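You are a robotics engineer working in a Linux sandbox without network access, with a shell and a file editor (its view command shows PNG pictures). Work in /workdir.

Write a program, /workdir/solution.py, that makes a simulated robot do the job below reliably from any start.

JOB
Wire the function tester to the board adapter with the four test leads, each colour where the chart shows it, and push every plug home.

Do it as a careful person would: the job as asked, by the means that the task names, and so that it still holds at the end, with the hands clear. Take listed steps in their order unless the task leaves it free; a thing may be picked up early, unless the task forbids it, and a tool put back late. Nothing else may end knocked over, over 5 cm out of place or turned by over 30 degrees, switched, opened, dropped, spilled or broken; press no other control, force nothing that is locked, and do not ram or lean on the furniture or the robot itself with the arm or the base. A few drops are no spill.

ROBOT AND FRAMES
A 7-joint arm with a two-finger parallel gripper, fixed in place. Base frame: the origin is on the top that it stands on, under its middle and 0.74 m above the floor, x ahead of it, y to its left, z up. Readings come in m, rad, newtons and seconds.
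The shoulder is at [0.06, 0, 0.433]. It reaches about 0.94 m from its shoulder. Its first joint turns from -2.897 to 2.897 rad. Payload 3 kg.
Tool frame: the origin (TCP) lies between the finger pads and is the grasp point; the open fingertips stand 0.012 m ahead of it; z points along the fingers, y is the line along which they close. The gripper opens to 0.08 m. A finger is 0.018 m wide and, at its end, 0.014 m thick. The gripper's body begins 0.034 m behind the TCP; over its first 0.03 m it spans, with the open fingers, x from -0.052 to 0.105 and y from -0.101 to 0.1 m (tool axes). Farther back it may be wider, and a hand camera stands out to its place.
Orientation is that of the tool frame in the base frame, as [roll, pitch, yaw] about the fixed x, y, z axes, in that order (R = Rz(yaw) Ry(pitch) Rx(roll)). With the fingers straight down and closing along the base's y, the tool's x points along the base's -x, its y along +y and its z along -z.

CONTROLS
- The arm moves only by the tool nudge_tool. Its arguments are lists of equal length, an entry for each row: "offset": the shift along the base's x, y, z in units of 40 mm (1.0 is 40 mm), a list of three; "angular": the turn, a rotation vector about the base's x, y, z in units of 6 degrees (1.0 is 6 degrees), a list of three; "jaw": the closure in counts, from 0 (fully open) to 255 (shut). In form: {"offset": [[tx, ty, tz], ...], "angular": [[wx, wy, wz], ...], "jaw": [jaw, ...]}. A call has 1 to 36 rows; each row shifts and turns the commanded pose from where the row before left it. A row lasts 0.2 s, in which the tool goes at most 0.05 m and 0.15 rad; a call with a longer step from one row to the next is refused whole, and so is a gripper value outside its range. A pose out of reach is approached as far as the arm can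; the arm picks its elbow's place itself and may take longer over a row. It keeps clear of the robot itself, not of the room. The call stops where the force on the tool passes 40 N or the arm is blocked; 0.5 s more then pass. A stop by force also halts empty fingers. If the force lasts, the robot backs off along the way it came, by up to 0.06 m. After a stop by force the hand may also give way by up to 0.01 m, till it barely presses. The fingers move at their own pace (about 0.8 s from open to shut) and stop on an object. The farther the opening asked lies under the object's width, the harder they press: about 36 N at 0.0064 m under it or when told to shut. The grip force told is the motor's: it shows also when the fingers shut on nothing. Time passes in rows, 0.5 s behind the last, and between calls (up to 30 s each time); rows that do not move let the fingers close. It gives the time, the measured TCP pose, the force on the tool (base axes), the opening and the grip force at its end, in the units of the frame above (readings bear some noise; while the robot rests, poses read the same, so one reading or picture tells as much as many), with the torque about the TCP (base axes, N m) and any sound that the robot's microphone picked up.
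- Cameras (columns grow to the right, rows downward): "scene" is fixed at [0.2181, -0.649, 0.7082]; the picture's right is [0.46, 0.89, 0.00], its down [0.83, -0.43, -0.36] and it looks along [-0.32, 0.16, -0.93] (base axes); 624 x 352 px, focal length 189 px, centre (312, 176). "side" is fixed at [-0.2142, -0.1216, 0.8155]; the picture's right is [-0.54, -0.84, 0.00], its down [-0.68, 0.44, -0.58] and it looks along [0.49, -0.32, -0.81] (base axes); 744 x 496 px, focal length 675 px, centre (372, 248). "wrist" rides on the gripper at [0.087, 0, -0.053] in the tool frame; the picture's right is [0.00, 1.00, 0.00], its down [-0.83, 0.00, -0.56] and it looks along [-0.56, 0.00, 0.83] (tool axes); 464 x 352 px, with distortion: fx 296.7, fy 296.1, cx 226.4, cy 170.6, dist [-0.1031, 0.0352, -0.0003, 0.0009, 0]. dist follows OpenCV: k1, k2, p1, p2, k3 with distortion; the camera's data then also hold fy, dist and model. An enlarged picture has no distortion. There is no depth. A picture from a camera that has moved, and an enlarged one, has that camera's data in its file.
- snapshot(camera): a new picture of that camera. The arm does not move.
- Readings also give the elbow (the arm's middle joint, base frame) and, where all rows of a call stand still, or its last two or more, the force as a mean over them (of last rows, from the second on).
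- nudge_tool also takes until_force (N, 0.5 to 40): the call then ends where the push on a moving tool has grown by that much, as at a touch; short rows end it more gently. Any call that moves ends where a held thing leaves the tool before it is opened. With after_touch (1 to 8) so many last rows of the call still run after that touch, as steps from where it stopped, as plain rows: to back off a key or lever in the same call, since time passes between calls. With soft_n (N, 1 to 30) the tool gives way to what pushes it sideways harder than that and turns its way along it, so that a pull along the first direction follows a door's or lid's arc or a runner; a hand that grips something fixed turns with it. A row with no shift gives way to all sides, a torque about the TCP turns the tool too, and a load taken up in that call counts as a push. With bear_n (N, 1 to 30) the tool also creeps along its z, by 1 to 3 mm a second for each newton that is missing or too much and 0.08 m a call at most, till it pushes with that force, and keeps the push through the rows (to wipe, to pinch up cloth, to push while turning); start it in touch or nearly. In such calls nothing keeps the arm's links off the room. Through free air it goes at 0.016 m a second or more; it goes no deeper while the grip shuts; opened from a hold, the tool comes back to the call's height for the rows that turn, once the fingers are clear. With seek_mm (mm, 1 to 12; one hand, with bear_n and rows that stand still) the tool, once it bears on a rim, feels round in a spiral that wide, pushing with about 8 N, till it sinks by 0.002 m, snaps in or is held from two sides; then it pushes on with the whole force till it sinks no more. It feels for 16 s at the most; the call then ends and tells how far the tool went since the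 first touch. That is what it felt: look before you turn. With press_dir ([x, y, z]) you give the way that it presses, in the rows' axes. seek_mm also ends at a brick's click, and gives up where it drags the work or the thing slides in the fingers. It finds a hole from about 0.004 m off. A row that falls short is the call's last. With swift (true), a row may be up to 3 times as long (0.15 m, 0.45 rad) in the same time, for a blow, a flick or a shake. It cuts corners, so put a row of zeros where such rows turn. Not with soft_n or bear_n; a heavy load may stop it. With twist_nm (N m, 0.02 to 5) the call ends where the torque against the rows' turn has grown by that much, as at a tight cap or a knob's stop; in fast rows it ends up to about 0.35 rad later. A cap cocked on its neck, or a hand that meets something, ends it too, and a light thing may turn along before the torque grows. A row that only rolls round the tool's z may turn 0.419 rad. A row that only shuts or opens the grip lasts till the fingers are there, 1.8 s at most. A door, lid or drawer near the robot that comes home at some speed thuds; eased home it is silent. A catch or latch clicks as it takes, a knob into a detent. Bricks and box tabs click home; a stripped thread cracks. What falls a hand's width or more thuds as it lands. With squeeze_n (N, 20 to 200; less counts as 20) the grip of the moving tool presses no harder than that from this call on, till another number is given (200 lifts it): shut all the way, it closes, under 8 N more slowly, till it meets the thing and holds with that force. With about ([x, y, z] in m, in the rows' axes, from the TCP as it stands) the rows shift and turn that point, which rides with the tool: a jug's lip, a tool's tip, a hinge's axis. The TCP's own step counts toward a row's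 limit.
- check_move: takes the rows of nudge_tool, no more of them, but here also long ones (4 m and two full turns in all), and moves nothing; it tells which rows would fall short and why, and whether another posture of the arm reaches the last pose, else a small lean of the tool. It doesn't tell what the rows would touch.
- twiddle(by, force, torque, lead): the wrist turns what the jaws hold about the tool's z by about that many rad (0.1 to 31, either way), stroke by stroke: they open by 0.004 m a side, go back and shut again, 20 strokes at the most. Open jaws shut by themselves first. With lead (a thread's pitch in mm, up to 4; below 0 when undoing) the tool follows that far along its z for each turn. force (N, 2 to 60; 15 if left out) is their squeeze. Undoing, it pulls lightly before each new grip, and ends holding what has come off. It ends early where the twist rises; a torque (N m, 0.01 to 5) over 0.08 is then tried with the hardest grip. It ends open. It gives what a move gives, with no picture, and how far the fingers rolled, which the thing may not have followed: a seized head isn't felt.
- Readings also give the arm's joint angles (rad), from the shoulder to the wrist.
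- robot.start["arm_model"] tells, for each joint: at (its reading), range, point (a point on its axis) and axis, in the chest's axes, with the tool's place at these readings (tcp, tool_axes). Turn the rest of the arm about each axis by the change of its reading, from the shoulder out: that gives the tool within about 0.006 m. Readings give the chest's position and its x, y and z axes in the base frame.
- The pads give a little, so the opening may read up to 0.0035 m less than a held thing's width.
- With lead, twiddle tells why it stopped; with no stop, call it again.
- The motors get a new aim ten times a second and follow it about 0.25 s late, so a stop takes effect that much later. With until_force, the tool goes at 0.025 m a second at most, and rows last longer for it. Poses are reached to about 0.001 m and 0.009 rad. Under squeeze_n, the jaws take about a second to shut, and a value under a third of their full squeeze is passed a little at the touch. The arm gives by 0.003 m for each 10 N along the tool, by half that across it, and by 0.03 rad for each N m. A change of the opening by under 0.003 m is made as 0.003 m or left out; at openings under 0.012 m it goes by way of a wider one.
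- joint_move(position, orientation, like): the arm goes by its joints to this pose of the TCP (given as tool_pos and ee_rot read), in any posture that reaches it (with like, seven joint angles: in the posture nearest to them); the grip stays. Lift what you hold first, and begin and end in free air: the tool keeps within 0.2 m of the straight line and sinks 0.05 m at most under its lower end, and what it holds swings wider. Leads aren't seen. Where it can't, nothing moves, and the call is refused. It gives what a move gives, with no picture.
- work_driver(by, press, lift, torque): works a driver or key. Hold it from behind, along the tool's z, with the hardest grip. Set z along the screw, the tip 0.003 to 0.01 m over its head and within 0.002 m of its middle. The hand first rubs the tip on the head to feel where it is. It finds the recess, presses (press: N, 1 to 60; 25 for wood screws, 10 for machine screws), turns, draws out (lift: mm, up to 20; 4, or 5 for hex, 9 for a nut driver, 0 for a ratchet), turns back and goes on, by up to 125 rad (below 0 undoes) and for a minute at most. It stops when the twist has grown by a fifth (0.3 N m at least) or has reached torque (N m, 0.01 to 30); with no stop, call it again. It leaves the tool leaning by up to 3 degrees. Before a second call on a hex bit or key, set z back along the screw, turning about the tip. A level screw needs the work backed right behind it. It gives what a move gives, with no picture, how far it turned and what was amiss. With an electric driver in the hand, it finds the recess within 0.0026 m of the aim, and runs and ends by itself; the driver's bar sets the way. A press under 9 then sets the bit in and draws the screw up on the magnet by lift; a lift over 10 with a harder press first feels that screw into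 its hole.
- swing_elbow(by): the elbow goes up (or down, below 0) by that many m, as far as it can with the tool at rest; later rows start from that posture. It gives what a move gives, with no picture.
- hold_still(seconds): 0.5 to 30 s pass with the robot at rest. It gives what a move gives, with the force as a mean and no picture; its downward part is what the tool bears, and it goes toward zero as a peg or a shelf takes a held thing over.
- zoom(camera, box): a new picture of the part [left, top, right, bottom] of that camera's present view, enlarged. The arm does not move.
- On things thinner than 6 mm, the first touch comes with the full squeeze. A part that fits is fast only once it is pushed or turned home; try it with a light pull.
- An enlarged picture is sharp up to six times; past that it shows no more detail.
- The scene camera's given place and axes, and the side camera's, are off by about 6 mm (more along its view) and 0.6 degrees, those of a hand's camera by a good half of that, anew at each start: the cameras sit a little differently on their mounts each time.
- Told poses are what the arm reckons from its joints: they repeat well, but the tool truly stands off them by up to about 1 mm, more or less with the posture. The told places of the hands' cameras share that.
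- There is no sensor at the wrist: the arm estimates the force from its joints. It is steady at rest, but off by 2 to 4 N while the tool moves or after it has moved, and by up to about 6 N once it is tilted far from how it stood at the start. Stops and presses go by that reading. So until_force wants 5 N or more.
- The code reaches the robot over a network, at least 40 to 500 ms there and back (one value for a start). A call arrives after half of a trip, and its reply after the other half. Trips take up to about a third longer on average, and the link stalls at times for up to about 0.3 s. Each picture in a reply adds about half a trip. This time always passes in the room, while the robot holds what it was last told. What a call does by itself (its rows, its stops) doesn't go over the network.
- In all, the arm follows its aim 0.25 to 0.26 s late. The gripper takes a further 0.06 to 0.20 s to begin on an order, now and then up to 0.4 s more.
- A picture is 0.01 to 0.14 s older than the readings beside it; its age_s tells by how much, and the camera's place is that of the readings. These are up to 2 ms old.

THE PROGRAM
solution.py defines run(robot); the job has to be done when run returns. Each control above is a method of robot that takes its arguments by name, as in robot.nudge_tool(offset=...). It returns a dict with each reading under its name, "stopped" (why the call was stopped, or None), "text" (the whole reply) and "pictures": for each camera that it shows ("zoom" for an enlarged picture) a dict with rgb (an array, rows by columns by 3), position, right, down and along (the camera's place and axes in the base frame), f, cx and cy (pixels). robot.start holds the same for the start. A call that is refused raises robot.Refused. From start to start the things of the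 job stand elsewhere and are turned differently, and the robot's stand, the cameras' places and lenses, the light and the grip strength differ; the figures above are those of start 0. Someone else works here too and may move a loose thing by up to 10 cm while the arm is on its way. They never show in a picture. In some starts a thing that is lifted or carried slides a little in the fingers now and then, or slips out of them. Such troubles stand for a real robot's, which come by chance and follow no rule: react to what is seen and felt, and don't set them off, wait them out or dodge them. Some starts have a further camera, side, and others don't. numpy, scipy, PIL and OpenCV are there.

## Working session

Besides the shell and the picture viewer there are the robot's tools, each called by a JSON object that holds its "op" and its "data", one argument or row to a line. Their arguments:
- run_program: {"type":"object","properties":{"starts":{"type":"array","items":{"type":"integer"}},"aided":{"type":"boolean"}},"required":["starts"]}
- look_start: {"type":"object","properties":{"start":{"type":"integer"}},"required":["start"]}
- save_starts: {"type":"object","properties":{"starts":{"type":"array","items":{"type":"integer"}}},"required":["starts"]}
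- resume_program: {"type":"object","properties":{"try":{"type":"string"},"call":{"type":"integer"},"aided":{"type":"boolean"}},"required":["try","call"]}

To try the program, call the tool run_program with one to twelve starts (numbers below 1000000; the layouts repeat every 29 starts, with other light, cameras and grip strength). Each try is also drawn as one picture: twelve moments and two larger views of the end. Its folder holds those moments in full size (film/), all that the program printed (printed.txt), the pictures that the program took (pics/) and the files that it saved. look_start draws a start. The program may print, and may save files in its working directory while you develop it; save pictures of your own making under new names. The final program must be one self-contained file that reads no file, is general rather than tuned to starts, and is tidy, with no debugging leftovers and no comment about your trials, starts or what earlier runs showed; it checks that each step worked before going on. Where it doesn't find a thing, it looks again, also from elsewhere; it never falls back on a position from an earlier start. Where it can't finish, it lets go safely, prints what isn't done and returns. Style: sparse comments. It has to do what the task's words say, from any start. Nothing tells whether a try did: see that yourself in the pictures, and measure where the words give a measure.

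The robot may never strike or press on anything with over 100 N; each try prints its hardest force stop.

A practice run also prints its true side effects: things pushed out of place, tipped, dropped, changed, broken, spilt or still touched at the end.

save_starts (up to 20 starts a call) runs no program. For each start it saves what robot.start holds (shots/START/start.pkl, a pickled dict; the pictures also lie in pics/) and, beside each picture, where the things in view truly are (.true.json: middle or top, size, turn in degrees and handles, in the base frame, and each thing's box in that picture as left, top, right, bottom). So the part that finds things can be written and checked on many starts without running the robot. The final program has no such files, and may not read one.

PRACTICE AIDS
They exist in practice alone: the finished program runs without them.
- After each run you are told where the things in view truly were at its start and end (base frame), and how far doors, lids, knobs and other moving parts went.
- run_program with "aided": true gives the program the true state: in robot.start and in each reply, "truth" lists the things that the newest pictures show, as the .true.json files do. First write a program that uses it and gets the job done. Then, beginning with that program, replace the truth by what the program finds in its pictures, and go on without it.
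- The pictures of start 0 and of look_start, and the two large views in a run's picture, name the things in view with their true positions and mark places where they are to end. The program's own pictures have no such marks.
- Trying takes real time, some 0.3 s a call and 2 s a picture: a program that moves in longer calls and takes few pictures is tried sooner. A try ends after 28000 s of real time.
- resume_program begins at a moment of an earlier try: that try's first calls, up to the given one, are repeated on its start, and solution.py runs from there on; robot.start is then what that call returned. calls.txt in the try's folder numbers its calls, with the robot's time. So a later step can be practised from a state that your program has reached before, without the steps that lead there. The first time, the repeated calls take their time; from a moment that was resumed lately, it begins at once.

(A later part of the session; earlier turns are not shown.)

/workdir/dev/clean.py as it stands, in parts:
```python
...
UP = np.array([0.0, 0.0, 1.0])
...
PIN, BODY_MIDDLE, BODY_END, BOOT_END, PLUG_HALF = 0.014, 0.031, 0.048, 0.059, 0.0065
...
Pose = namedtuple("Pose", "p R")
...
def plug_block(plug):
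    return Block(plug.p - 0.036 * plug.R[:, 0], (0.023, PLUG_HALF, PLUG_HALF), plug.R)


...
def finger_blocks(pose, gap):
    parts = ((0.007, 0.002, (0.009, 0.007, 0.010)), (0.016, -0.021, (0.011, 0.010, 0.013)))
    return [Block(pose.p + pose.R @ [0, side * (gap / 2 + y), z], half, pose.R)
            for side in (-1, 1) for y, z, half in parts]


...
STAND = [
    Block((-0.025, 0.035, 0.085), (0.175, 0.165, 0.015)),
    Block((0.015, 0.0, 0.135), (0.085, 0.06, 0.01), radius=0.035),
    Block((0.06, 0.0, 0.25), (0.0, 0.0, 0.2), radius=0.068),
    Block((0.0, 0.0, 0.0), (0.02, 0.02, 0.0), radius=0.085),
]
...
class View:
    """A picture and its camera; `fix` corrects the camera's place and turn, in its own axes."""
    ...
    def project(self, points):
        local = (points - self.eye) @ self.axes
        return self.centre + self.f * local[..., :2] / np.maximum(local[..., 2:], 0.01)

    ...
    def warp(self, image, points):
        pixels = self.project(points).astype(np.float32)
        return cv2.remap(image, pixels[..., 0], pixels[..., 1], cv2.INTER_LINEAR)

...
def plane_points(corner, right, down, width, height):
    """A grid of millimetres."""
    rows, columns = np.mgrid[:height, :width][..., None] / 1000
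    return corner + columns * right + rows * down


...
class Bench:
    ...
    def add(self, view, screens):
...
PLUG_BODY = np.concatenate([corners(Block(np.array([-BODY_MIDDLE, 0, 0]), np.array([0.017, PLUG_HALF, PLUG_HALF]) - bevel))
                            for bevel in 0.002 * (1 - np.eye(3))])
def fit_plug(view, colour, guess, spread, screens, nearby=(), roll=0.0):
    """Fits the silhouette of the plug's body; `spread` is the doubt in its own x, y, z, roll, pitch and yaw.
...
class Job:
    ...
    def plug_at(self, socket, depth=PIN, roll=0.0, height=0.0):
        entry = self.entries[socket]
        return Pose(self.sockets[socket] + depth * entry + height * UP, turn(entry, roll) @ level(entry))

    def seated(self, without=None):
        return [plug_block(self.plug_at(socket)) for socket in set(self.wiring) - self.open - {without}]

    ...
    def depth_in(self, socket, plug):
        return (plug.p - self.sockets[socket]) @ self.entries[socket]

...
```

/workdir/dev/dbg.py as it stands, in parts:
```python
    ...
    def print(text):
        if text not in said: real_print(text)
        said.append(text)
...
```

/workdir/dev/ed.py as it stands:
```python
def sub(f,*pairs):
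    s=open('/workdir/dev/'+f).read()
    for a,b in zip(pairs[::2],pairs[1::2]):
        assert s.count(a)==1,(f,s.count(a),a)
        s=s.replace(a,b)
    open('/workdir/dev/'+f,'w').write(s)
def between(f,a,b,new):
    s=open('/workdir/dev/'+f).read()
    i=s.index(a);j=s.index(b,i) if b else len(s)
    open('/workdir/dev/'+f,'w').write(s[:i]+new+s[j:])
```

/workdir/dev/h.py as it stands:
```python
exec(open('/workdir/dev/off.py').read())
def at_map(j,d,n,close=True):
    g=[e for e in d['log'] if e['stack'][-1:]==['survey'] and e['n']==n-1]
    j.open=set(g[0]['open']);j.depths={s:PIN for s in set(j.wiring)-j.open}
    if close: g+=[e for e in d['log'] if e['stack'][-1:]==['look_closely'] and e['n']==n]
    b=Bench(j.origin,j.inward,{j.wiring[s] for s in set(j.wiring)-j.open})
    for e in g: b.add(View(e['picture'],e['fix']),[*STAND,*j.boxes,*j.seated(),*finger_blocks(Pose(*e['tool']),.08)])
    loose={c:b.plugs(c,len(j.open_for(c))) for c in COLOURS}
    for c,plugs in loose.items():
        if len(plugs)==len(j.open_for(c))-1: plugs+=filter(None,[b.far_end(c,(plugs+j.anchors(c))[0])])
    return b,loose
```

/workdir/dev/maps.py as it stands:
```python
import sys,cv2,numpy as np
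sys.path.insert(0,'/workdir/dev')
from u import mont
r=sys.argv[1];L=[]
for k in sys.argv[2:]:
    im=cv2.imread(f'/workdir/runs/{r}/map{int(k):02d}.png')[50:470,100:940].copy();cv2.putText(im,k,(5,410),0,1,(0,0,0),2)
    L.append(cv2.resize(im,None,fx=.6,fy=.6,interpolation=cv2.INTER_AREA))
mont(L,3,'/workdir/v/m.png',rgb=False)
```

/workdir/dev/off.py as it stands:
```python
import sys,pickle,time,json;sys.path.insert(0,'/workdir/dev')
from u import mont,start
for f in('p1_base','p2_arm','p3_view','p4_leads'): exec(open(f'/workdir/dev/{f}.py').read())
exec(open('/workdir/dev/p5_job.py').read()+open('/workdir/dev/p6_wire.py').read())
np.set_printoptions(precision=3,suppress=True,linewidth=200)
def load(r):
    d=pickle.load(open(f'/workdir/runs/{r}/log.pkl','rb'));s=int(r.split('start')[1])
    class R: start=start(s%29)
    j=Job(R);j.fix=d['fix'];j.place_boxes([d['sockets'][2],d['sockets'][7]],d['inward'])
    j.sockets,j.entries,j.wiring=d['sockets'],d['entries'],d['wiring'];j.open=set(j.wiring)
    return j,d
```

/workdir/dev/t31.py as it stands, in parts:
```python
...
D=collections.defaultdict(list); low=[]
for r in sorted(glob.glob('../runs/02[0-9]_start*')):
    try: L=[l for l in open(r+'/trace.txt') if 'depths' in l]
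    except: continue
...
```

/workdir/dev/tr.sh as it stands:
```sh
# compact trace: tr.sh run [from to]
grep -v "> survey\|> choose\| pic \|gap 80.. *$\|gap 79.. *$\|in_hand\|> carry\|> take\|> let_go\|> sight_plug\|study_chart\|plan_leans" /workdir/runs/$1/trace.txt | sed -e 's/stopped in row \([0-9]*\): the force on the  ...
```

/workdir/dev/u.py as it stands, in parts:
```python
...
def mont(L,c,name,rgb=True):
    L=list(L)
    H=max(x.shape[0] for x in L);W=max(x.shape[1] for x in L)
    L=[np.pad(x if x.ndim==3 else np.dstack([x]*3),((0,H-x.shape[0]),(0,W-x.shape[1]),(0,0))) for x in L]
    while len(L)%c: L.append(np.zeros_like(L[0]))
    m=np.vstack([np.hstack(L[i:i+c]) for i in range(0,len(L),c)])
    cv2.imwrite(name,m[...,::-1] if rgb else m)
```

```bash
cd /workdir/dev; sh tr.sh 027_start83 | grep -v "^ #\|look_closely\|sight_plug\|> enter" | cut -c1-110 | paste -sd'|'; python maps.py 027_start83 1 2 3 4 5 6 7 8
```

```text
> wire |> plan_sockets |{0:0.3,1:0,3:0,4:0,5:0,6:0,8:0,9:0} {0: set(), 1: set(), 3: set(), 4: set(), 5: set(), 6: set(), 8: set(), 9: |> review | depths {0: 14.2, 1: 13.3, 3: 13.5, 4: 12.9} set()|> review | depths {5: 5.7, 6: 11.5, 8: 14.4, 9: 13.4} set()|> press (5)|> press (6)|> review | depths {5: 12.3, 6: 11.7, 8: 14.7, 9: 13.1} set()|> press (6)|> review | depths {5: 12.0, 6: 11.4, 8: 14.3, 9: 13.2} set()|> press (6)|> review | depths {5: 11.8, 6: 11.7, 8: 14.8, 9: 13.2} set()|> press (5)|> press (6)| > unjam | MAP 1 | > unplug (6,P[259.9, -559.0],red)| MAP 2 | > unplug (5,P[369.1, -641.1],red)|> review | depths {0: 14.1, 1: 6.1, 3: 13.8, 4: 13.8} {5, 6}|> review | depths {8: 14.6, 9: 13.5} {5, 6}|> press (1)|> review | depths {0: 14.4, 1: 6.0, 3: 13.3, 4: 13.2} {5, 6}|> press (1)|> review | depths {0: 14.2, 1: 6.9, 3: 13.1, 4: 13.0}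 {5, 6}|> press (1)|> review | depths {0: 14.3, 1: 6.5, 3: 13.5, 4: 13.1} {5, 6}|> press (1)| > unjam | MAP 3 | > unplug (1,P[125.9, -399.5],black)| MAP 4 | > unplug (0,P[93.4, -263.2],black)|> review | depths {3: 13.8, 4: 13.2} {0, 1, 5, 6}|> review | depths {8: 14.8, 9: 13.3} {0, 1, 5, 6}| MAP 5 |> connect (1,(P[128.3, -347.4],0,P[-31.7, 0.0, 22.6],0.018,0,0,2.5),[-1.353, 0.459, 0.013, 2.499, -0.199, 0.48| ! the plug does not lie where it was seen [-1.363 0.459 0.021 2.499 -0.216 0.483 -3.232]| MAP 6 |> connect (1,(P[129.7, -351.7],0,P[-31.7, 0.0, 22.6],0.018,0,0,2.5),[-1.361, 0.465, 0.021, 2.485, -0.204, 0.48| ! the plug does not lie where it was seen [-1.375 0.463 0.033 2.485 -0.216 0.492 -3.232]| MAP 7 |> drag (P[112.5, -263.6, 13.2],[-0.0, -0.1, 0.0],0,[-1.982, 0.442, 0.256, 2.746, -1.871, 0.113, -1.749])| ! the cable was not caught [-2.019 0.773 0.29 2.545 -2.213 0.253 -1.45 ]| MAP 8 |> drag (P[122.5, -281.0, 13.2],[-0.038, -0.092, 0.0],0,[-2.078, 0.465, 0.375, 2.732, -1.731, 0.167, -2.229])| ! the cable was not caught [-2.053 0.787 0.34 2.527 -2.093 0.279 -1.916]| MAP 9 |> drag (P[135.7, -294.4, 13.2],[-0.038, -0.092, 0.0],0,[-2.137, 0.493, 0.472, 2.711, -1.644, 0.218, -2.54])| ! the cable was not caught [-2.053 0.801 0.374 2.506 -2.012 0.295 -2.227]| MAP 10 |> connect (6,(P[145.3, -170.8],0,P[-32.5, 0.0, 20.3],0.024,0,0,0),[-2.33, 0.501, 0.521, 2.918, -1.164, 0.206, | MAP 11 |> unplug (4,P[121.9, -489.1],black)|> review | depths {3: 13.4} {0, 1, 4, 5}|> review | depths {8: 14.3, 9: 13.2, 6: 13.2} {0, 1, 4, 5}| MAP 12 |> unplug (3,P[39.2, -283.4],black)|> review | depths {} {0, 1, 3, 4, 5}|> review | depths {8: 14.3, 9: 13.2, 6: 13.1} {0, 1, 3, 4, 5}| MAP 13 |> review | depths {8: 14.6, 9: 13.6, 6: 13.4} {0, 1, 3, 4, 5}| MAP 14 |> connect (4,(P[107.8, -449.9],0,P[-32.5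, 0.0, 20.3],0.024,0,0,0),[-2.04, 0.711, 0.637, 2.231, -1.07, 0.789, -| ! the plug has slid too far in the fingers [-0.293 0.63 -0.464 2.529 0.88 0.091 -2.353]| MAP 15 |> connect (4,(P[120.0, -442.7],0,P[-32.5, 0.0, 20.3],0.024,0,0,0),[-1.773, 0.631, 0.391, 2.22, -0.74, 0.69, -3| ! the plug has slid too far in the fingers [-0.3 0.63 -0.457 2.527 0.887 0.087 -2.353]| MAP 16 |> connect (4,(P[131.8, -425.2],0,P[-32.5, 0.0, 20.3],0.024,0,0,0),[-1.51, 0.581, 0.142, 2.245, -0.343, 0.626, | ! the plug has slid too far in the fingers [-0.295 0.632 -0.461 2.529 0.885 0.086 -2.351]| MAP 17 |> connect (4,(P[138.3, -416.7],0,P[-32.5, 0.0, 20.3],0.024,0,0,0),[-1.442, 0.568, 0.087, 2.264, -0.243, 0.611,| ! the plug has slid too far in the fingers [-0.295 0.634 -0.457 2.527 0.897 0.08 -2.361]| MAP 18 |> connect (4,(P[137.5, -413.9],0,P[-32.5, 0.0, 20.3],0.024,0,0,0),[-1.467, 0.563, 0.117, 2.28, -0.317, 0.604, | ! the plug has slid too far in the fingers [-0.288 0.634 -0.468 2.525 0.888 0.094 -2.354]| MAP 19 |> connect (0,(P[294.9, -574.1],0,P[-32.5, 0.0, 20.3],0.024,0,-0.03,0),[-1.697, 0.788, 0.402, 2.087, -0.112, 0.| MAP 20 |> connect (3,(P[91.9, -255.6],0,P[-32.5, 0.0, 20.3],0.024,0,0,0),[-2.008, 0.431, 0.463, 2.731, -0.931, 0.448, | REFUSED joint_move it found no way there; nothing moved [-0.695 -0.627 -0.6 2.861 -1.047 0.906 -1.302] [-0.92| REFUSED joint_move it found no way there; nothing moved [-0.784 -0.707 -0.623 2.889 -1.033 1.045 -1.285] [-0.| REFUSED joint_move it found no way there; nothing moved [-0.826 -0.735 -0.625 2.901 -1.025 1.093 -1.283] [-0.| MAP 21 |> drag (P[239.3, -397.3, 13.2],[-0.092, -0.038, 0.0],0,[-1.239, 0.495, 0.05, 2.53, -0.203, 0.119, -2.91])| CLEARING x| ! the cable was not drawn all the way [-1.363 0.74 -0.005 2.409 -0.307 -0.01 -2.974]| MAP 22 |> drag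 (P[384.8, -542.4, 13.2],[-0.035, -0.035, 0.0],0,[-1.084, 0.799, 0.051, 1.831, -0.074, 0.513, -0.261])| CLEARING x| MAP 23 |> connect (5,(P[382.5, -630.7],0,P[-32.5, 0.0, 20.3],0.024,0,0,0),[-0.964, 0.859, -0.108, 1.857, 0.172, 0.136,| MAP 24 |> connect (4,(P[163.8, -362.3],0,P[-32.5, 0.0, 20.3],0.024,0,0,0),[-0.092, 0.719, -0.702, 2.576, 2.33, 0.236, | MAP 25 |> connect (1,(P[291.0, -386.5],0,P[-31.7, 0.0, 22.6],0.018,0,0.04,2.5),[-0.333, 0.595, -0.491, 2.441, 2.138, 0| ! the plug does not lie where it was seen [-0.302 0.604 -0.517 2.443 2.131 0.272 -1.937]| MAP 26 |> connect (1,(P[291.0, -386.5],0,P[-31.7, 0.0, 22.6],0.018,0,0.04,2.5),[-0.668, 0.543, -0.204, 2.385, 2.28, 0.| ! the plug does not lie where it was seen [-0.705 0.543 -0.169 2.375 2.283 0.103 -2.244]| MAP 27 |> unplug (3,P[366.0, -686.1],black)|Traceback (most recent call last):| File "solution.py", line 1548, in g| r = f(self, *a, **k)| File "solution.py", line 1480, in wire| raise GiveUp("no more headway was made")|<run_path>.GiveUp: no more headway was made|
```

View /workdir/v/m.png

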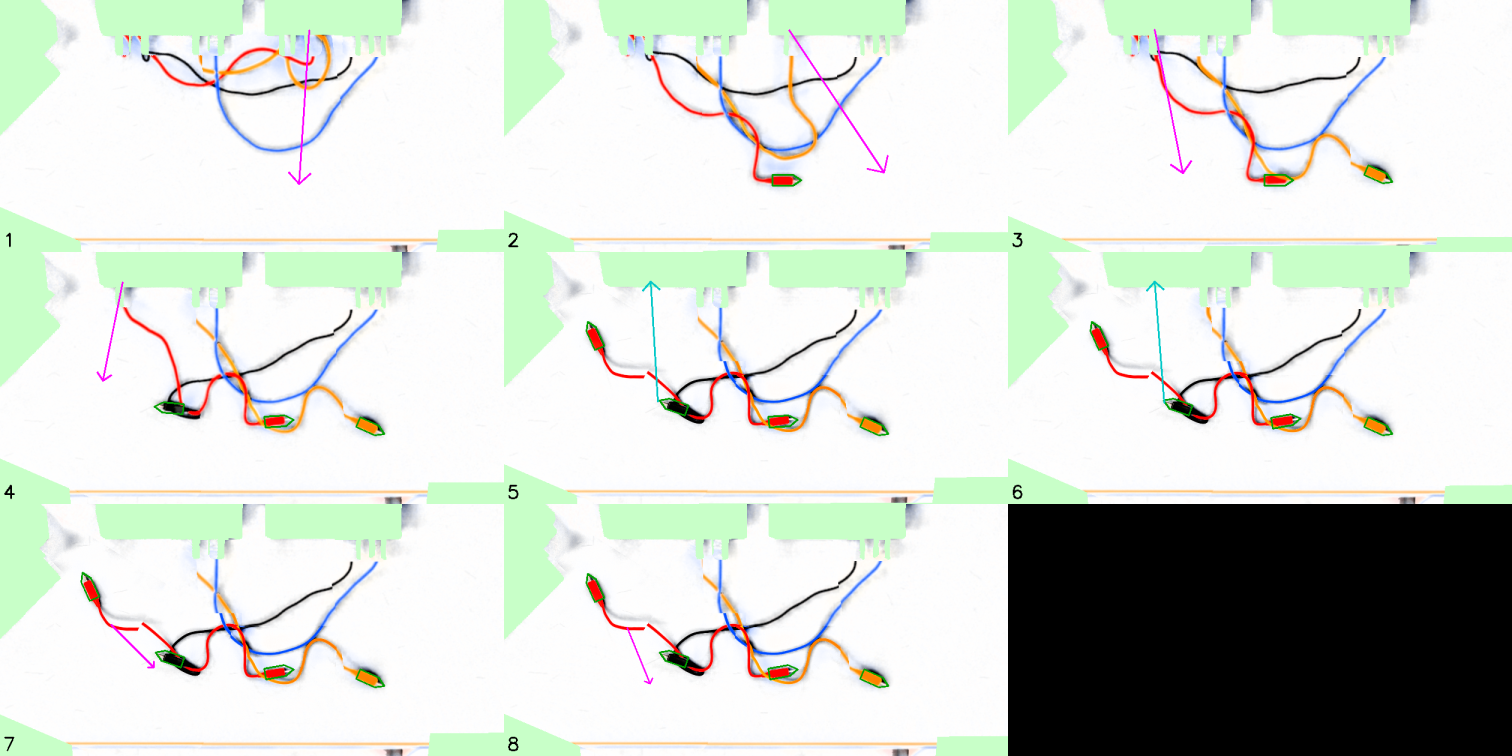

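```bash
cd /workdir/dev; cat > t32.py <<'E'
exec(open('/workdir/dev/h.py').read())
j,d=load('027_start83'); j.rolls={s:0 for s in j.wiring}
R=[i for i,e in enumerate(d['log']) if e['stack'][-1]=='review'];print(R)
ims=[]
for i,s in ((R[1],5),(R[3],5),(R[4],5),(R[0],1),(R[5],1),(R[7],1),(R[9],1)):
    e=d['log'][i]; v=View(e['picture'],e['fix']); j.open=set(e['open'])
    screens=[*STAND[:2],*j.boxes,*finger_blocks(Pose(*e['tool']),.08)]
    g=j.plug_at(s,PIN-.002)
    p,m=fit_plug(v,j.wiring[s],g,(.004,.001,0,0,0,0),screens,j.seated())
    print(i,j.depth_in(s,p),m)
    im=v.rgb.copy()
    im=cv2.resize(im,None,fx=4,fy=4,interpolation=cv2.INTER_CUBIC)
    h=cv2.convexHull(np.round((v.project(p.p+PLUG_BODY@p.R.T)+.5)*4).astype(np.int32));cv2.polylines(im,[h],True,(0,255,0),1)
    c=(v.project(plug_block(g).centre)*4).astype(int); ims.append(im[max(0,c[1]-330):c[1]+200,max(0,c[0]-130):c[0]+130])
mont(ims,7,'/workdir/v/a.png')
E
python t32.py;  sh tr.sh 027_start83 | awk '/depths \{0: 14.1, 1: 6.1/,/MAP 3/' | grep -A7 "press (1)" | grep "uf': [123]" | cut -c1-120
```

```text
[0, 1, 2, 3, 4, 11, 12, 13, 14, 15, 22, 23, 67, 68, 73, 74, 79]
1 0.005748093900059463 0.8567844956038008
3 0.012045021043554234 0.9443848635094256
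4 0.011779171739355014 0.931674427441166
0 0.013347411554371401 0.9439812158199807
11 0.006079031687061968 0.8455893670766125
13 0.005986685819233577 0.8577820569605761
15 0.006536638591930801 0.8670785432806288
 #137 t2018 {'uf': 22.8} [ 239.7 -219.5 45.8] F [-0.3 -1.4 0.8] gap 12.0 STOP11 
 #138 t2020 {'uf': 30.7} [ 239.6 -219.5 45.8] F [-0.8 -1.6 0.8] gap 12.0 STOP12 
 #151 t2044 {'uf': 23.0} [ 240. -219.6 45.9] F [0.2 0.6 1.3] gap 12.0 STOP11 
 #152 t2047 {'uf': 32.0} [ 240. -219.6 46. ] F [ 0.4 -0.9 1.7] gap 12.0 STOP13 
 #165 t2069 {'uf': 23.0} [ 240.1 -219. 45.9] F [-1.1 -1.5 0.5] gap 12.0 STOP9 
 #166 t2073 {'uf': 30.1} [ 240.3 -219.2 45.9] F [ 0. -1.4 2. ] gap 12.0 STOP14 
```

View /workdir/v/a.png

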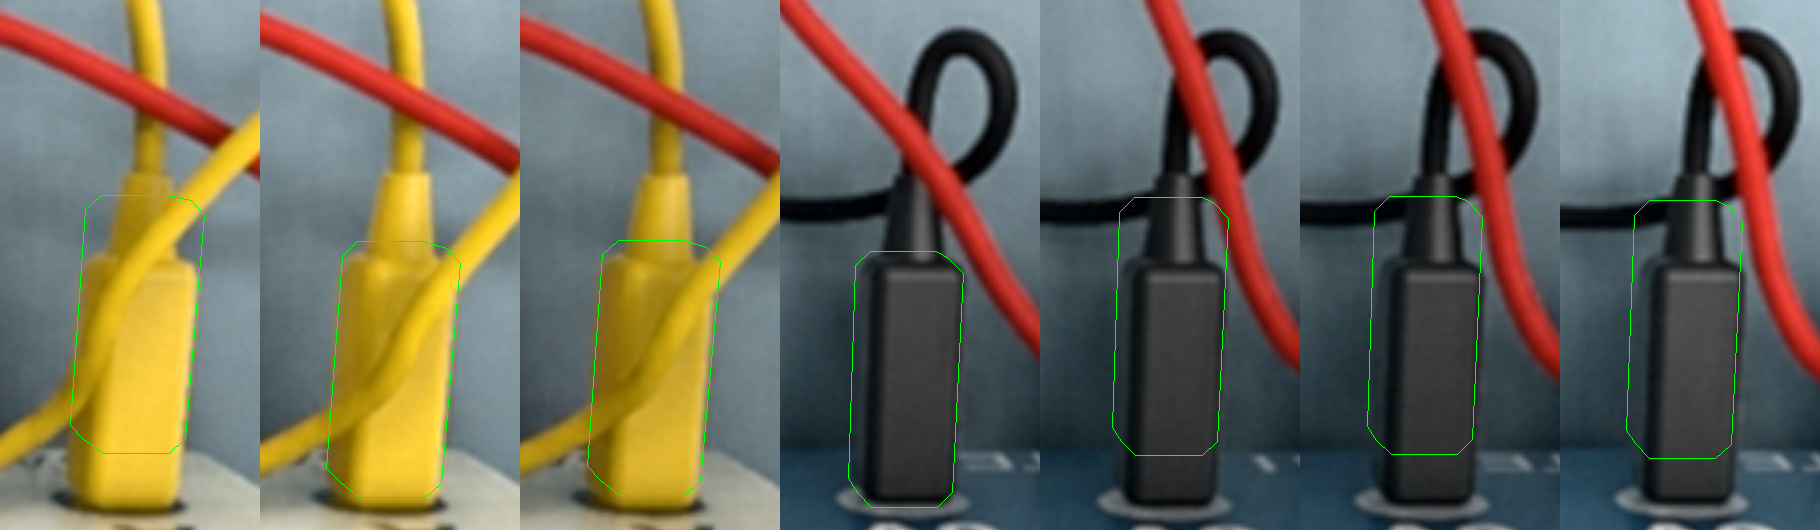

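```bash
cd /workdir/dev; cat > t33.py <<'E'
exec(open('/workdir/dev/h.py').read())
import glob,re,os
out=[]
for r in sorted(glob.glob('../runs/02[0-9]_start*')):
    if not os.path.exists(r+'/log.pkl'): continue
    run=r[8:]; d=pickle.load(open(r+'/log.pkl','rb'))
    if d['sockets'] is None: continue
    L=[l for l in open(r+'/trace.txt') if 'depths' in l]
    E=[e for e in d['log'] if e['stack'][-1]=='review']
    if len(L)!=len(E): print('skip',run); continue
    for k,(l,e) in enumerate(zip(L,E)):
        dd=eval(re.search(r'\{.*?\}',l).group(0)); op=eval(l[l.index('}')+1:])
        for s,v in dd.items():
            if s not in op: out.append((run,k-len(L),s,d['wiring'][s],v,e['picture'],e['fix'],d['sockets'][s],d['entries'][s]))
pickle.dump(out,open('rev.pkl','wb'));print(len(out))
E
python t33.py
cat > t34.py <<'E'
exec(open('/workdir/dev/off.py').read())
D=pickle.load(open('rev.pkl','rb'))
def pin_depth(view, socket, entry):
    grid = plane_points(socket - 0.052 * entry + 0.004*np.cross(entry,UP) + PLUG_HALF * UP, entry, np.cross(UP, entry), 57, 9)
    step=0.00025
    xs=np.arange(-0.05,0.003,step); ys=np.linspace(-0.0045,0.0045,10)
    top=socket+PLUG_HALF*UP+xs[:,None,None]*entry+ys[:,None]*np.cross(UP,entry)
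    profile=np.log(view.warp(view.rgb.astype(np.float32),top)+20)
    edges=np.linalg.norm(profile[4:]-profile[:-4],axis=2).mean(1)
    n=136
    score=edges[:-n]*edges[n:]
    return PIN+xs[2+n+score.argmax()]
res=[];ims=[]
for run,k,s,c,v,pic,fix,so,en in D:
    view=View(pic,fix); p=pin_depth(view,so,en)*1000; res.append(p)
    if p<12.3 or v<12.3 or p>15.5:
        g=so+PLUG_HALF*UP+np.arange(-.062,.012,.00025)[:,None,None]*en+np.arange(-.014,.014,.00025)[:,None]*np.cross(UP,en)
        im=view.warp(view.rgb,g).copy()
        for x in (p-14,p-48): y=int((x+62)*4); cv2.line(im,(0,y),(20,y),(0,255,0),1)
        cv2.line(im,(92,248),(112,248),(255,0,255),1)
        cv2.putText(im,f'{v} {p:.1f}',(2,14),0,.5,(255,255,255),1);cv2.putText(im,run[1:3]+'_'+run[9:]+f' {s}',(2,30),0,.5,(255,255,255),1); ims.append(im)
res=np.array(res);old=np.array([x[4] for x in D]);S=np.array([x[2] for x in D])
for s in sorted(set(S)): print(s,np.percentile(res[(S==s)&(old>12.3)],[0,2,10,50,90,98,100]).round(1))
print(len(ims));mont(ims[:64],16,'/workdir/v/a.png')
E
python t34.py
```

```text
1175
0 [12.  12.5 12.8 13.5 14.5 15.  16. ]
1 [10.5 10.8 12.4 14.5 15.3 15.5 16. ]
3 [12.3 12.5 12.8 13.3 14.5 14.8 15.3]
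4 [12.3 12.7 13.  14.  14.8 14.8 15. ]
5 [13.  13.3 13.5 14.  14.3 14.5 14.8]
6 [13.  13.  13.3 13.8 14.3 14.5 14.8]
8 [11.8 13.  13.3 13.8 14.3 14.5 14.5]
9 [13.  13.  13.3 13.8 14.5 14.8 14.8]
67
```

View /workdir/v/a.png

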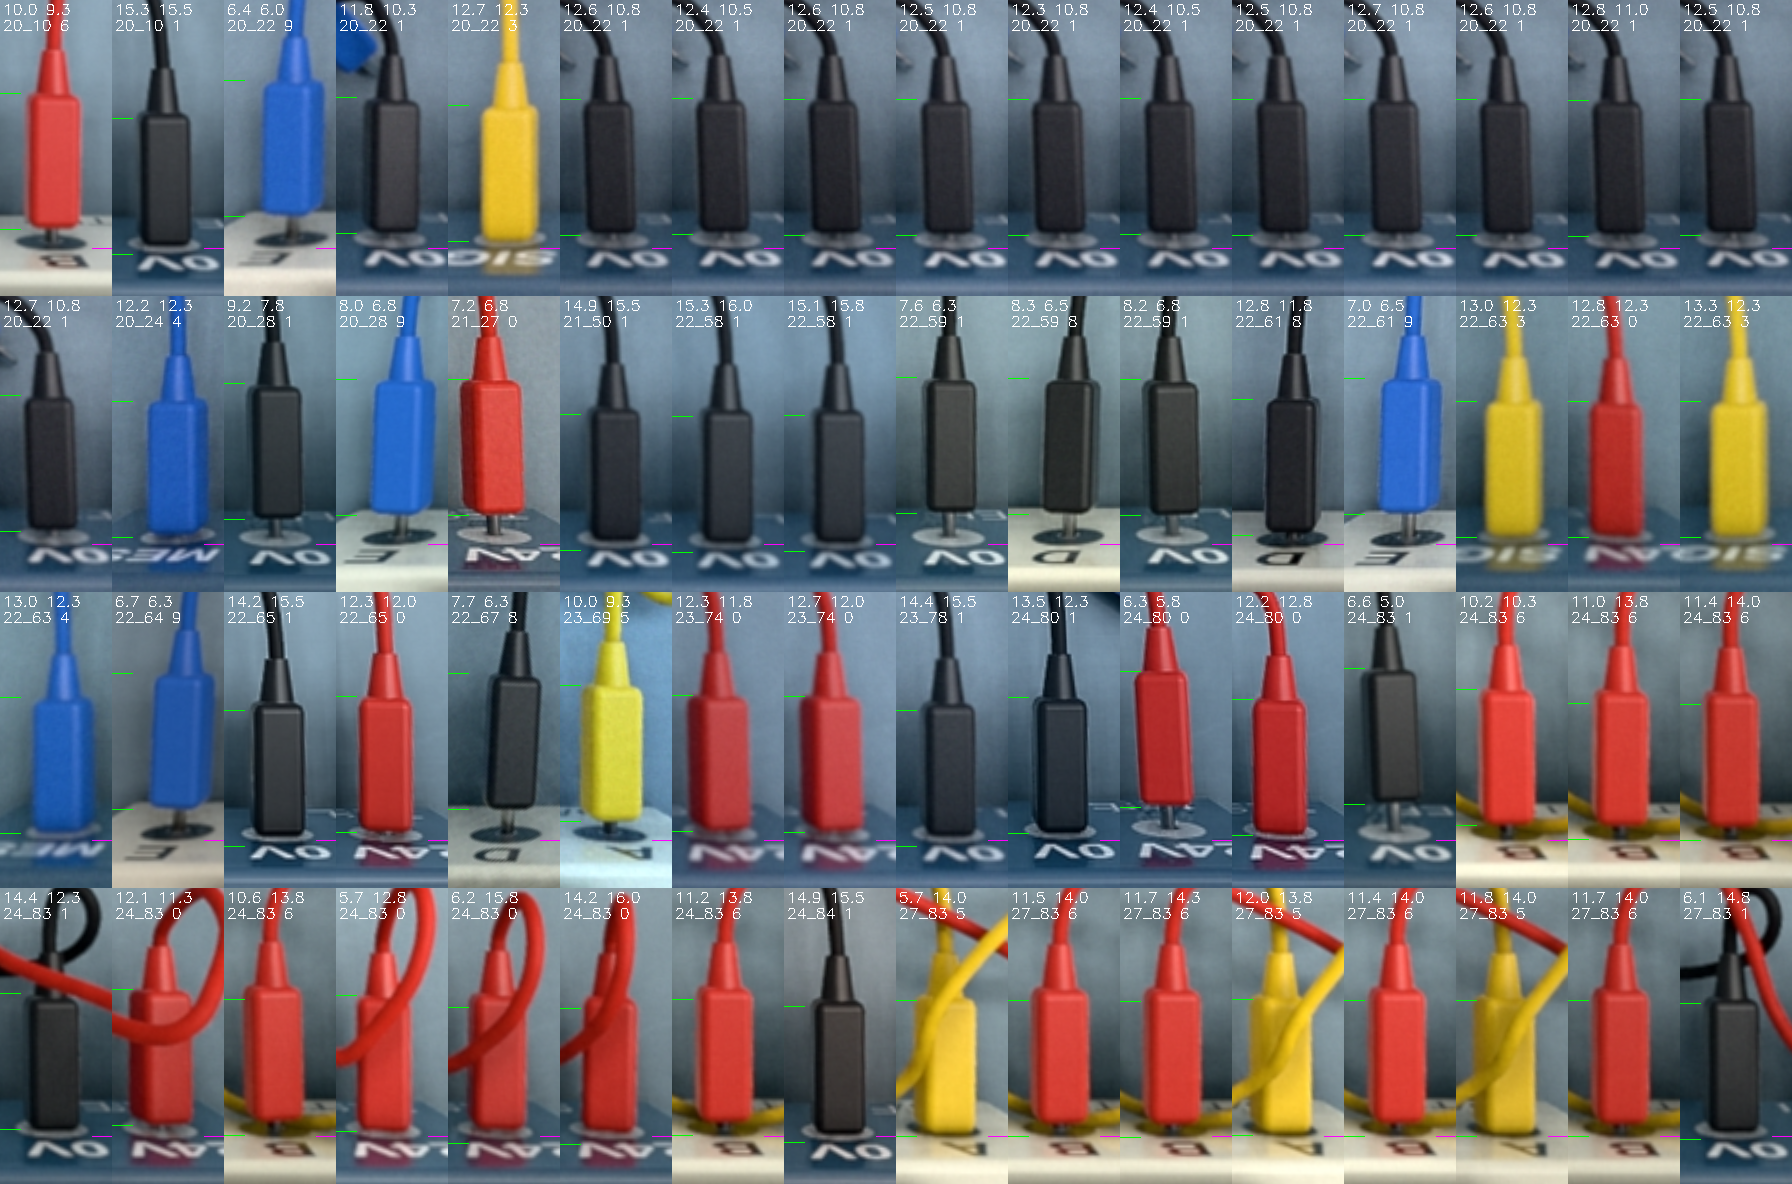

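```bash
cd /workdir/dev; cat > t34.py <<'E'
exec(open('/workdir/dev/off.py').read())
D=pickle.load(open('rev.pkl','rb'))
SAT=float(sys.argv[1]); W=int(sys.argv[2])
def pin_depth(view, socket, entry):
    xs, ys = np.arange(-0.054, 0.006, 2e-4), np.linspace(-0.0045, 0.0045, 10)
    top = socket + PLUG_HALF * UP + xs[:, None, None] * entry + ys[:, None] * np.cross(UP, entry)
    image = view.warp(view.rgb, top) + 20.0
    body = np.median(image[110:190], (0, 1))
    unlike = np.minimum(SAT, np.linalg.norm(np.log(image / body), axis=2)).mean(1)
    rise = np.convolve(unlike, np.r_[np.ones(W), 0, -np.ones(W)], "valid")
    n = 170
    return PIN + xs[W + n + (rise[n:] - rise[:-n]).argmax()]
res=[];ims=[];seen=set()
for run,k,s,c,v,pic,fix,so,en in D:
    view=View(pic,fix); p=pin_depth(view,so,en)*1000; res.append(p)
    if (p<12.3 or v<12.3 or p>15.5) and (run,s,round(p),round(v)) not in seen:
        seen.add((run,s,round(p),round(v)))
        g=so+PLUG_HALF*UP+np.arange(-.062,.012,.00025)[:,None,None]*en+np.arange(-.014,.014,.00025)[:,None]*np.cross(UP,en)
        im=view.warp(view.rgb,g).copy()
        for x in (p-14,p-48): y=int((x+62)*4); cv2.line(im,(0,y),(20,y),(0,255,0),1)
        cv2.line(im,(92,248),(112,248),(255,0,255),1)
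        cv2.putText(im,f'{v} {p:.1f}',(2,14),0,.5,(255,255,255),1);cv2.putText(im,run[1:3]+'_'+run[9:]+f' {s}',(2,30),0,.5,(255,255,255),1); ims.append(im)
res=np.array(res);old=np.array([x[4] for x in D]);S=np.array([x[2] for x in D]);ok=(old>12.3)&np.array([not(x[0]=='020_start22' and x[2]==1) for x in D])
for s in sorted(set(S)): print(s,np.percentile(res[(S==s)&ok],[0,2,10,50,90,98,100]).round(1))
print('pinched',res[[x[0].endswith('t83') and x[2]==6 and x[4]<12 for x in D]].round(1),'black',res[[x[0]=='020_start22' and x[2]==1 for x in D]].round(1))
print(len(ims));mont(ims[:64],16,'/workdir/v/a.png')
E
python t34.py 0.9 6; python t34.py 0.4 10;python t34.py 0.6 10
```

```text
0 [10.  11.4 12.8 13.6 14.4 14.6 15. ]
1 [10.6 10.7 13.  14.8 15.6 16.4 16.6]
3 [11.4 12.  12.6 13.2 13.8 14.4 14.4]
4 [10.4 11.  12.  13.4 14.  14.5 14.6]
5 [10.4 10.8 11.  11.6 12.  12.4 12.6]
6 [10.2 10.8 10.8 11.4 11.6 11.8 12. ]
8 [10.6 11.  11.2 13.8 14.6 16.8 17. ]
9 [10.8 11.  11.2 11.6 12.  12.2 12.4]
pinched [8.8 9.  9.4 8.8 9.2 9.6 9.6 9.4 9.6] black [12.  11.2 11.  11.2 11.4 11.2 11.2 11.2 11.2 11.4 11.4 11.  11.4]
335
0 [ 8.4  9.2 12.8 13.6 15.  16.1 17. ]
1 [12.8 14.2 15.  16.2 16.7 16.9 17.2]
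3 [ 6.8  7.4  8.4  9.2 16.  16.6 16.8]
4 [ 8.   8.5  9.1 13.4 14.  14.5 14.6]
5 [ 9.   9.2  9.6 14.  14.6 14.8 15.2]
6 [ 8.6  8.8  9.2 13.4 14.8 16.4 16.8]
8 [ 8.4  8.8  9.2 14.  16.2 16.8 17.4]
9 [ 9.   9.   9.2 10.2 14.6 15.  15.2]
pinched [8.  8.4 8.6 8.  8.4 8.8 9.  8.6 9. ] black [12.  11.  10.6 11.2 11.4 11.  11.2 11.  11.2 11.4 11.4 10.8 11.4]
359
0 [ 9.8 10.6 12.6 13.4 14.4 14.8 15.2]
1 [12.8 12.9 14.  15.  16.4 16.6 17. ]
3 [ 8.2  8.8  9.4 12.2 12.8 13.4 14.2]
4 [ 9.4 10.1 10.8 13.2 13.6 14.  14.2]
5 [ 9.6  9.8 10.2 10.8 13.2 14.  14.6]
6 [ 9.6 10.  10.  10.6 13.8 14.6 15. ]
8 [ 9.4  9.6  9.8 13.6 14.8 16.4 16.6]
9 [10.  10.2 10.2 11.  11.4 11.8 15. ]
pinched [8.8 8.8 9.2 8.4 9.  9.4 9.4 9.2 9.4] black [12.2 11.4 11.  11.2 11.4 11.2 11.2 11.2 11.2 11.4 11.4 11.2 11.4]
397
```

View /workdir/v/a.png

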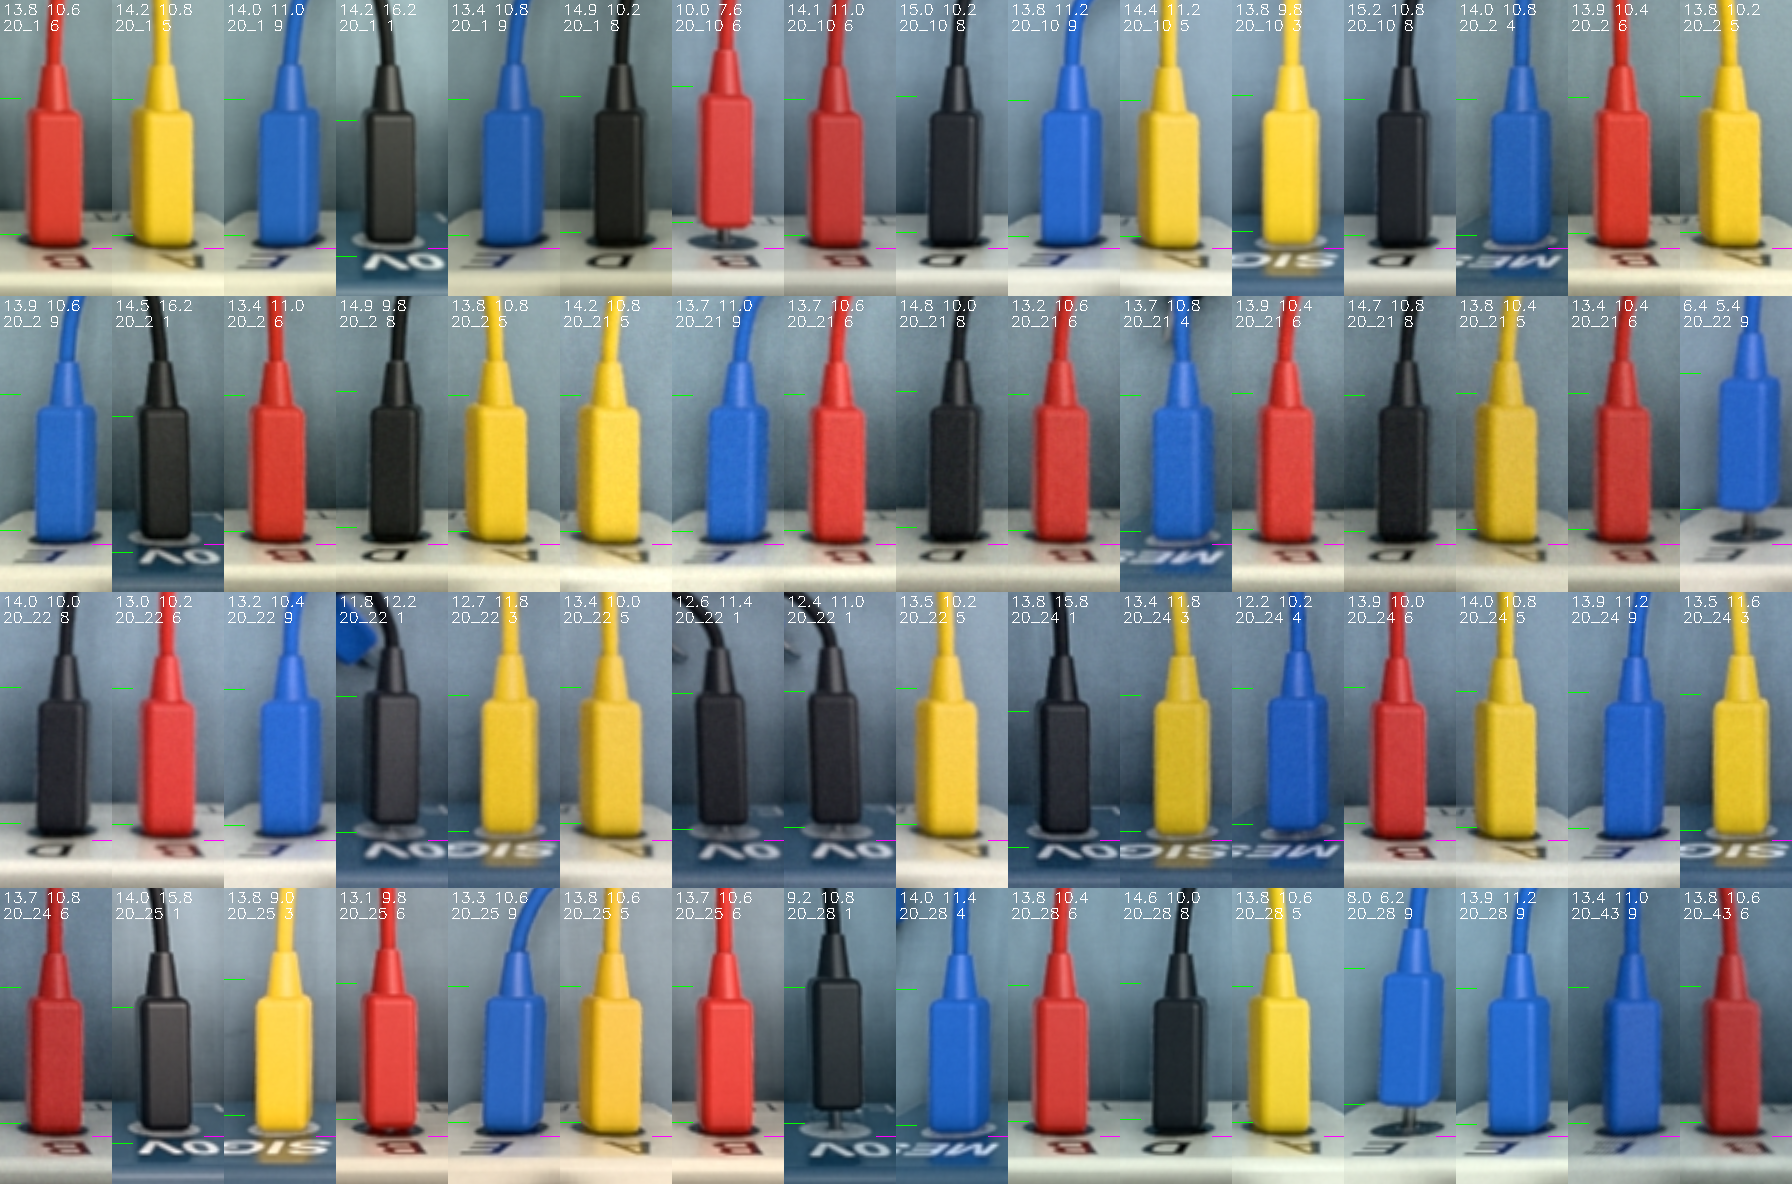

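```bash
cd /workdir/dev; python - <<'E'
from ed import *
between('t34.py','SAT=','res=[];ims','''W=int(sys.argv[1]); MODE=sys.argv[2]
def pin_depth(view, colour, socket, entry):
    xs, ys = np.arange(-0.054, 0.006, 2e-4), np.linspace(-0.005, 0.005, 11)
    image = view.warp(view.rgb, socket + PLUG_HALF * UP + xs[:, None, None] * entry + ys[:, None] * np.cross(UP, entry)).astype(float)
    body = np.median(image[110:190], (0, 1))
    r,g,b=np.moveaxis(image,2,0)
    e={'red':r-(g+b)/2,'yellow':(r+g)/2-b,'blue':b-r,'black':-(r+g+b)/3}[colour]
    rise = np.convolve(e.mean(1), np.r_[np.ones(W), 0, -np.ones(W)], "valid")
    n = 170
    score = np.maximum(0,rise[:-n])*np.maximum(0,-rise[n:]) if MODE=='p' else rise[:-n]-rise[n:]
    return PIN + xs[W + n + score.argmax()]
''')
sub('t34.py','pin_depth(view,so,en)','pin_depth(view,c,so,en)')
E
python t34.py 4 s; python t34.py 8 p; python t34.py 4 p
```

```text
0 [11.8 12.  12.2 12.8 13.2 13.6 13.6]
1 [12.  12.1 12.6 13.  15.8 16.  16.2]
3 [11.8 12.  12.2 12.8 13.2 13.2 13.4]
4 [-0.8 11.9 12.4 12.8 13.1 13.3 13.4]
5 [12.2 12.4 12.8 13.2 13.4 13.6 13.8]
6 [12.  12.6 12.8 13.2 13.6 13.6 14. ]
8 [13.2 13.2 13.4 14.  14.2 14.6 19. ]
9 [12.6 12.8 12.8 13.4 13.8 14.  14. ]
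pinched [10.2 10.4 10.8 10.4 10.6 11.  11.  10.8 11. ] black [15.  15.2 15.2 15.2 15.4 15.4 15.2 15.2 15.2 15.4 15.4 15.2 10.6]
75
0 [11.8 12.4 12.6 13.2 13.4 13.8 13.8]
1 [12.  12.2 12.6 13.  13.4 13.6 16.2]
3 [12.  12.2 12.4 13.  13.2 13.4 13.6]
4 [12.2 12.3 12.6 13.  13.4 13.6 13.6]
5 [12.2 12.6 12.8 13.2 13.6 13.6 13.8]
6 [12.2 12.6 12.8 13.2 13.6 13.8 14. ]
8 [11.4 13.  13.2 13.6 14.  14.2 14.2]
9 [12.8 12.8 13.  13.4 13.8 14.  14.2]
pinched [10.4 10.6 11.  10.4 10.6 11.  11.2 11.  11.2] black [10.4 10.8 10.6 10.8 10.8 10.6 10.6 10.8 10.8 10.8 11.  10.6 10.8]
48
0 [12.  12.4 12.6 13.2 13.4 13.8 13.8]
1 [12.2 12.4 12.8 13.4 15.8 16.2 16.4]
3 [12.  12.4 12.6 13.  13.4 13.6 13.6]
4 [12.2 12.4 12.8 13.2 13.4 13.8 13.8]
5 [12.4 12.6 12.8 13.2 13.6 13.8 14. ]
6 [12.2 12.8 13.  13.4 13.6 13.8 14. ]
8 [13.  13.  13.4 13.8 14.  14.4 15. ]
9 [12.8 12.8 13.  13.4 13.8 14.  14.2]
pinched [10.4 10.6 11.  10.6 10.8 11.2 11.2 11.  11.2] black [10.6 10.8 10.6 10.8 11.  10.8 10.8 10.8 10.8 10.8 11.  10.6 10.8]
46
```

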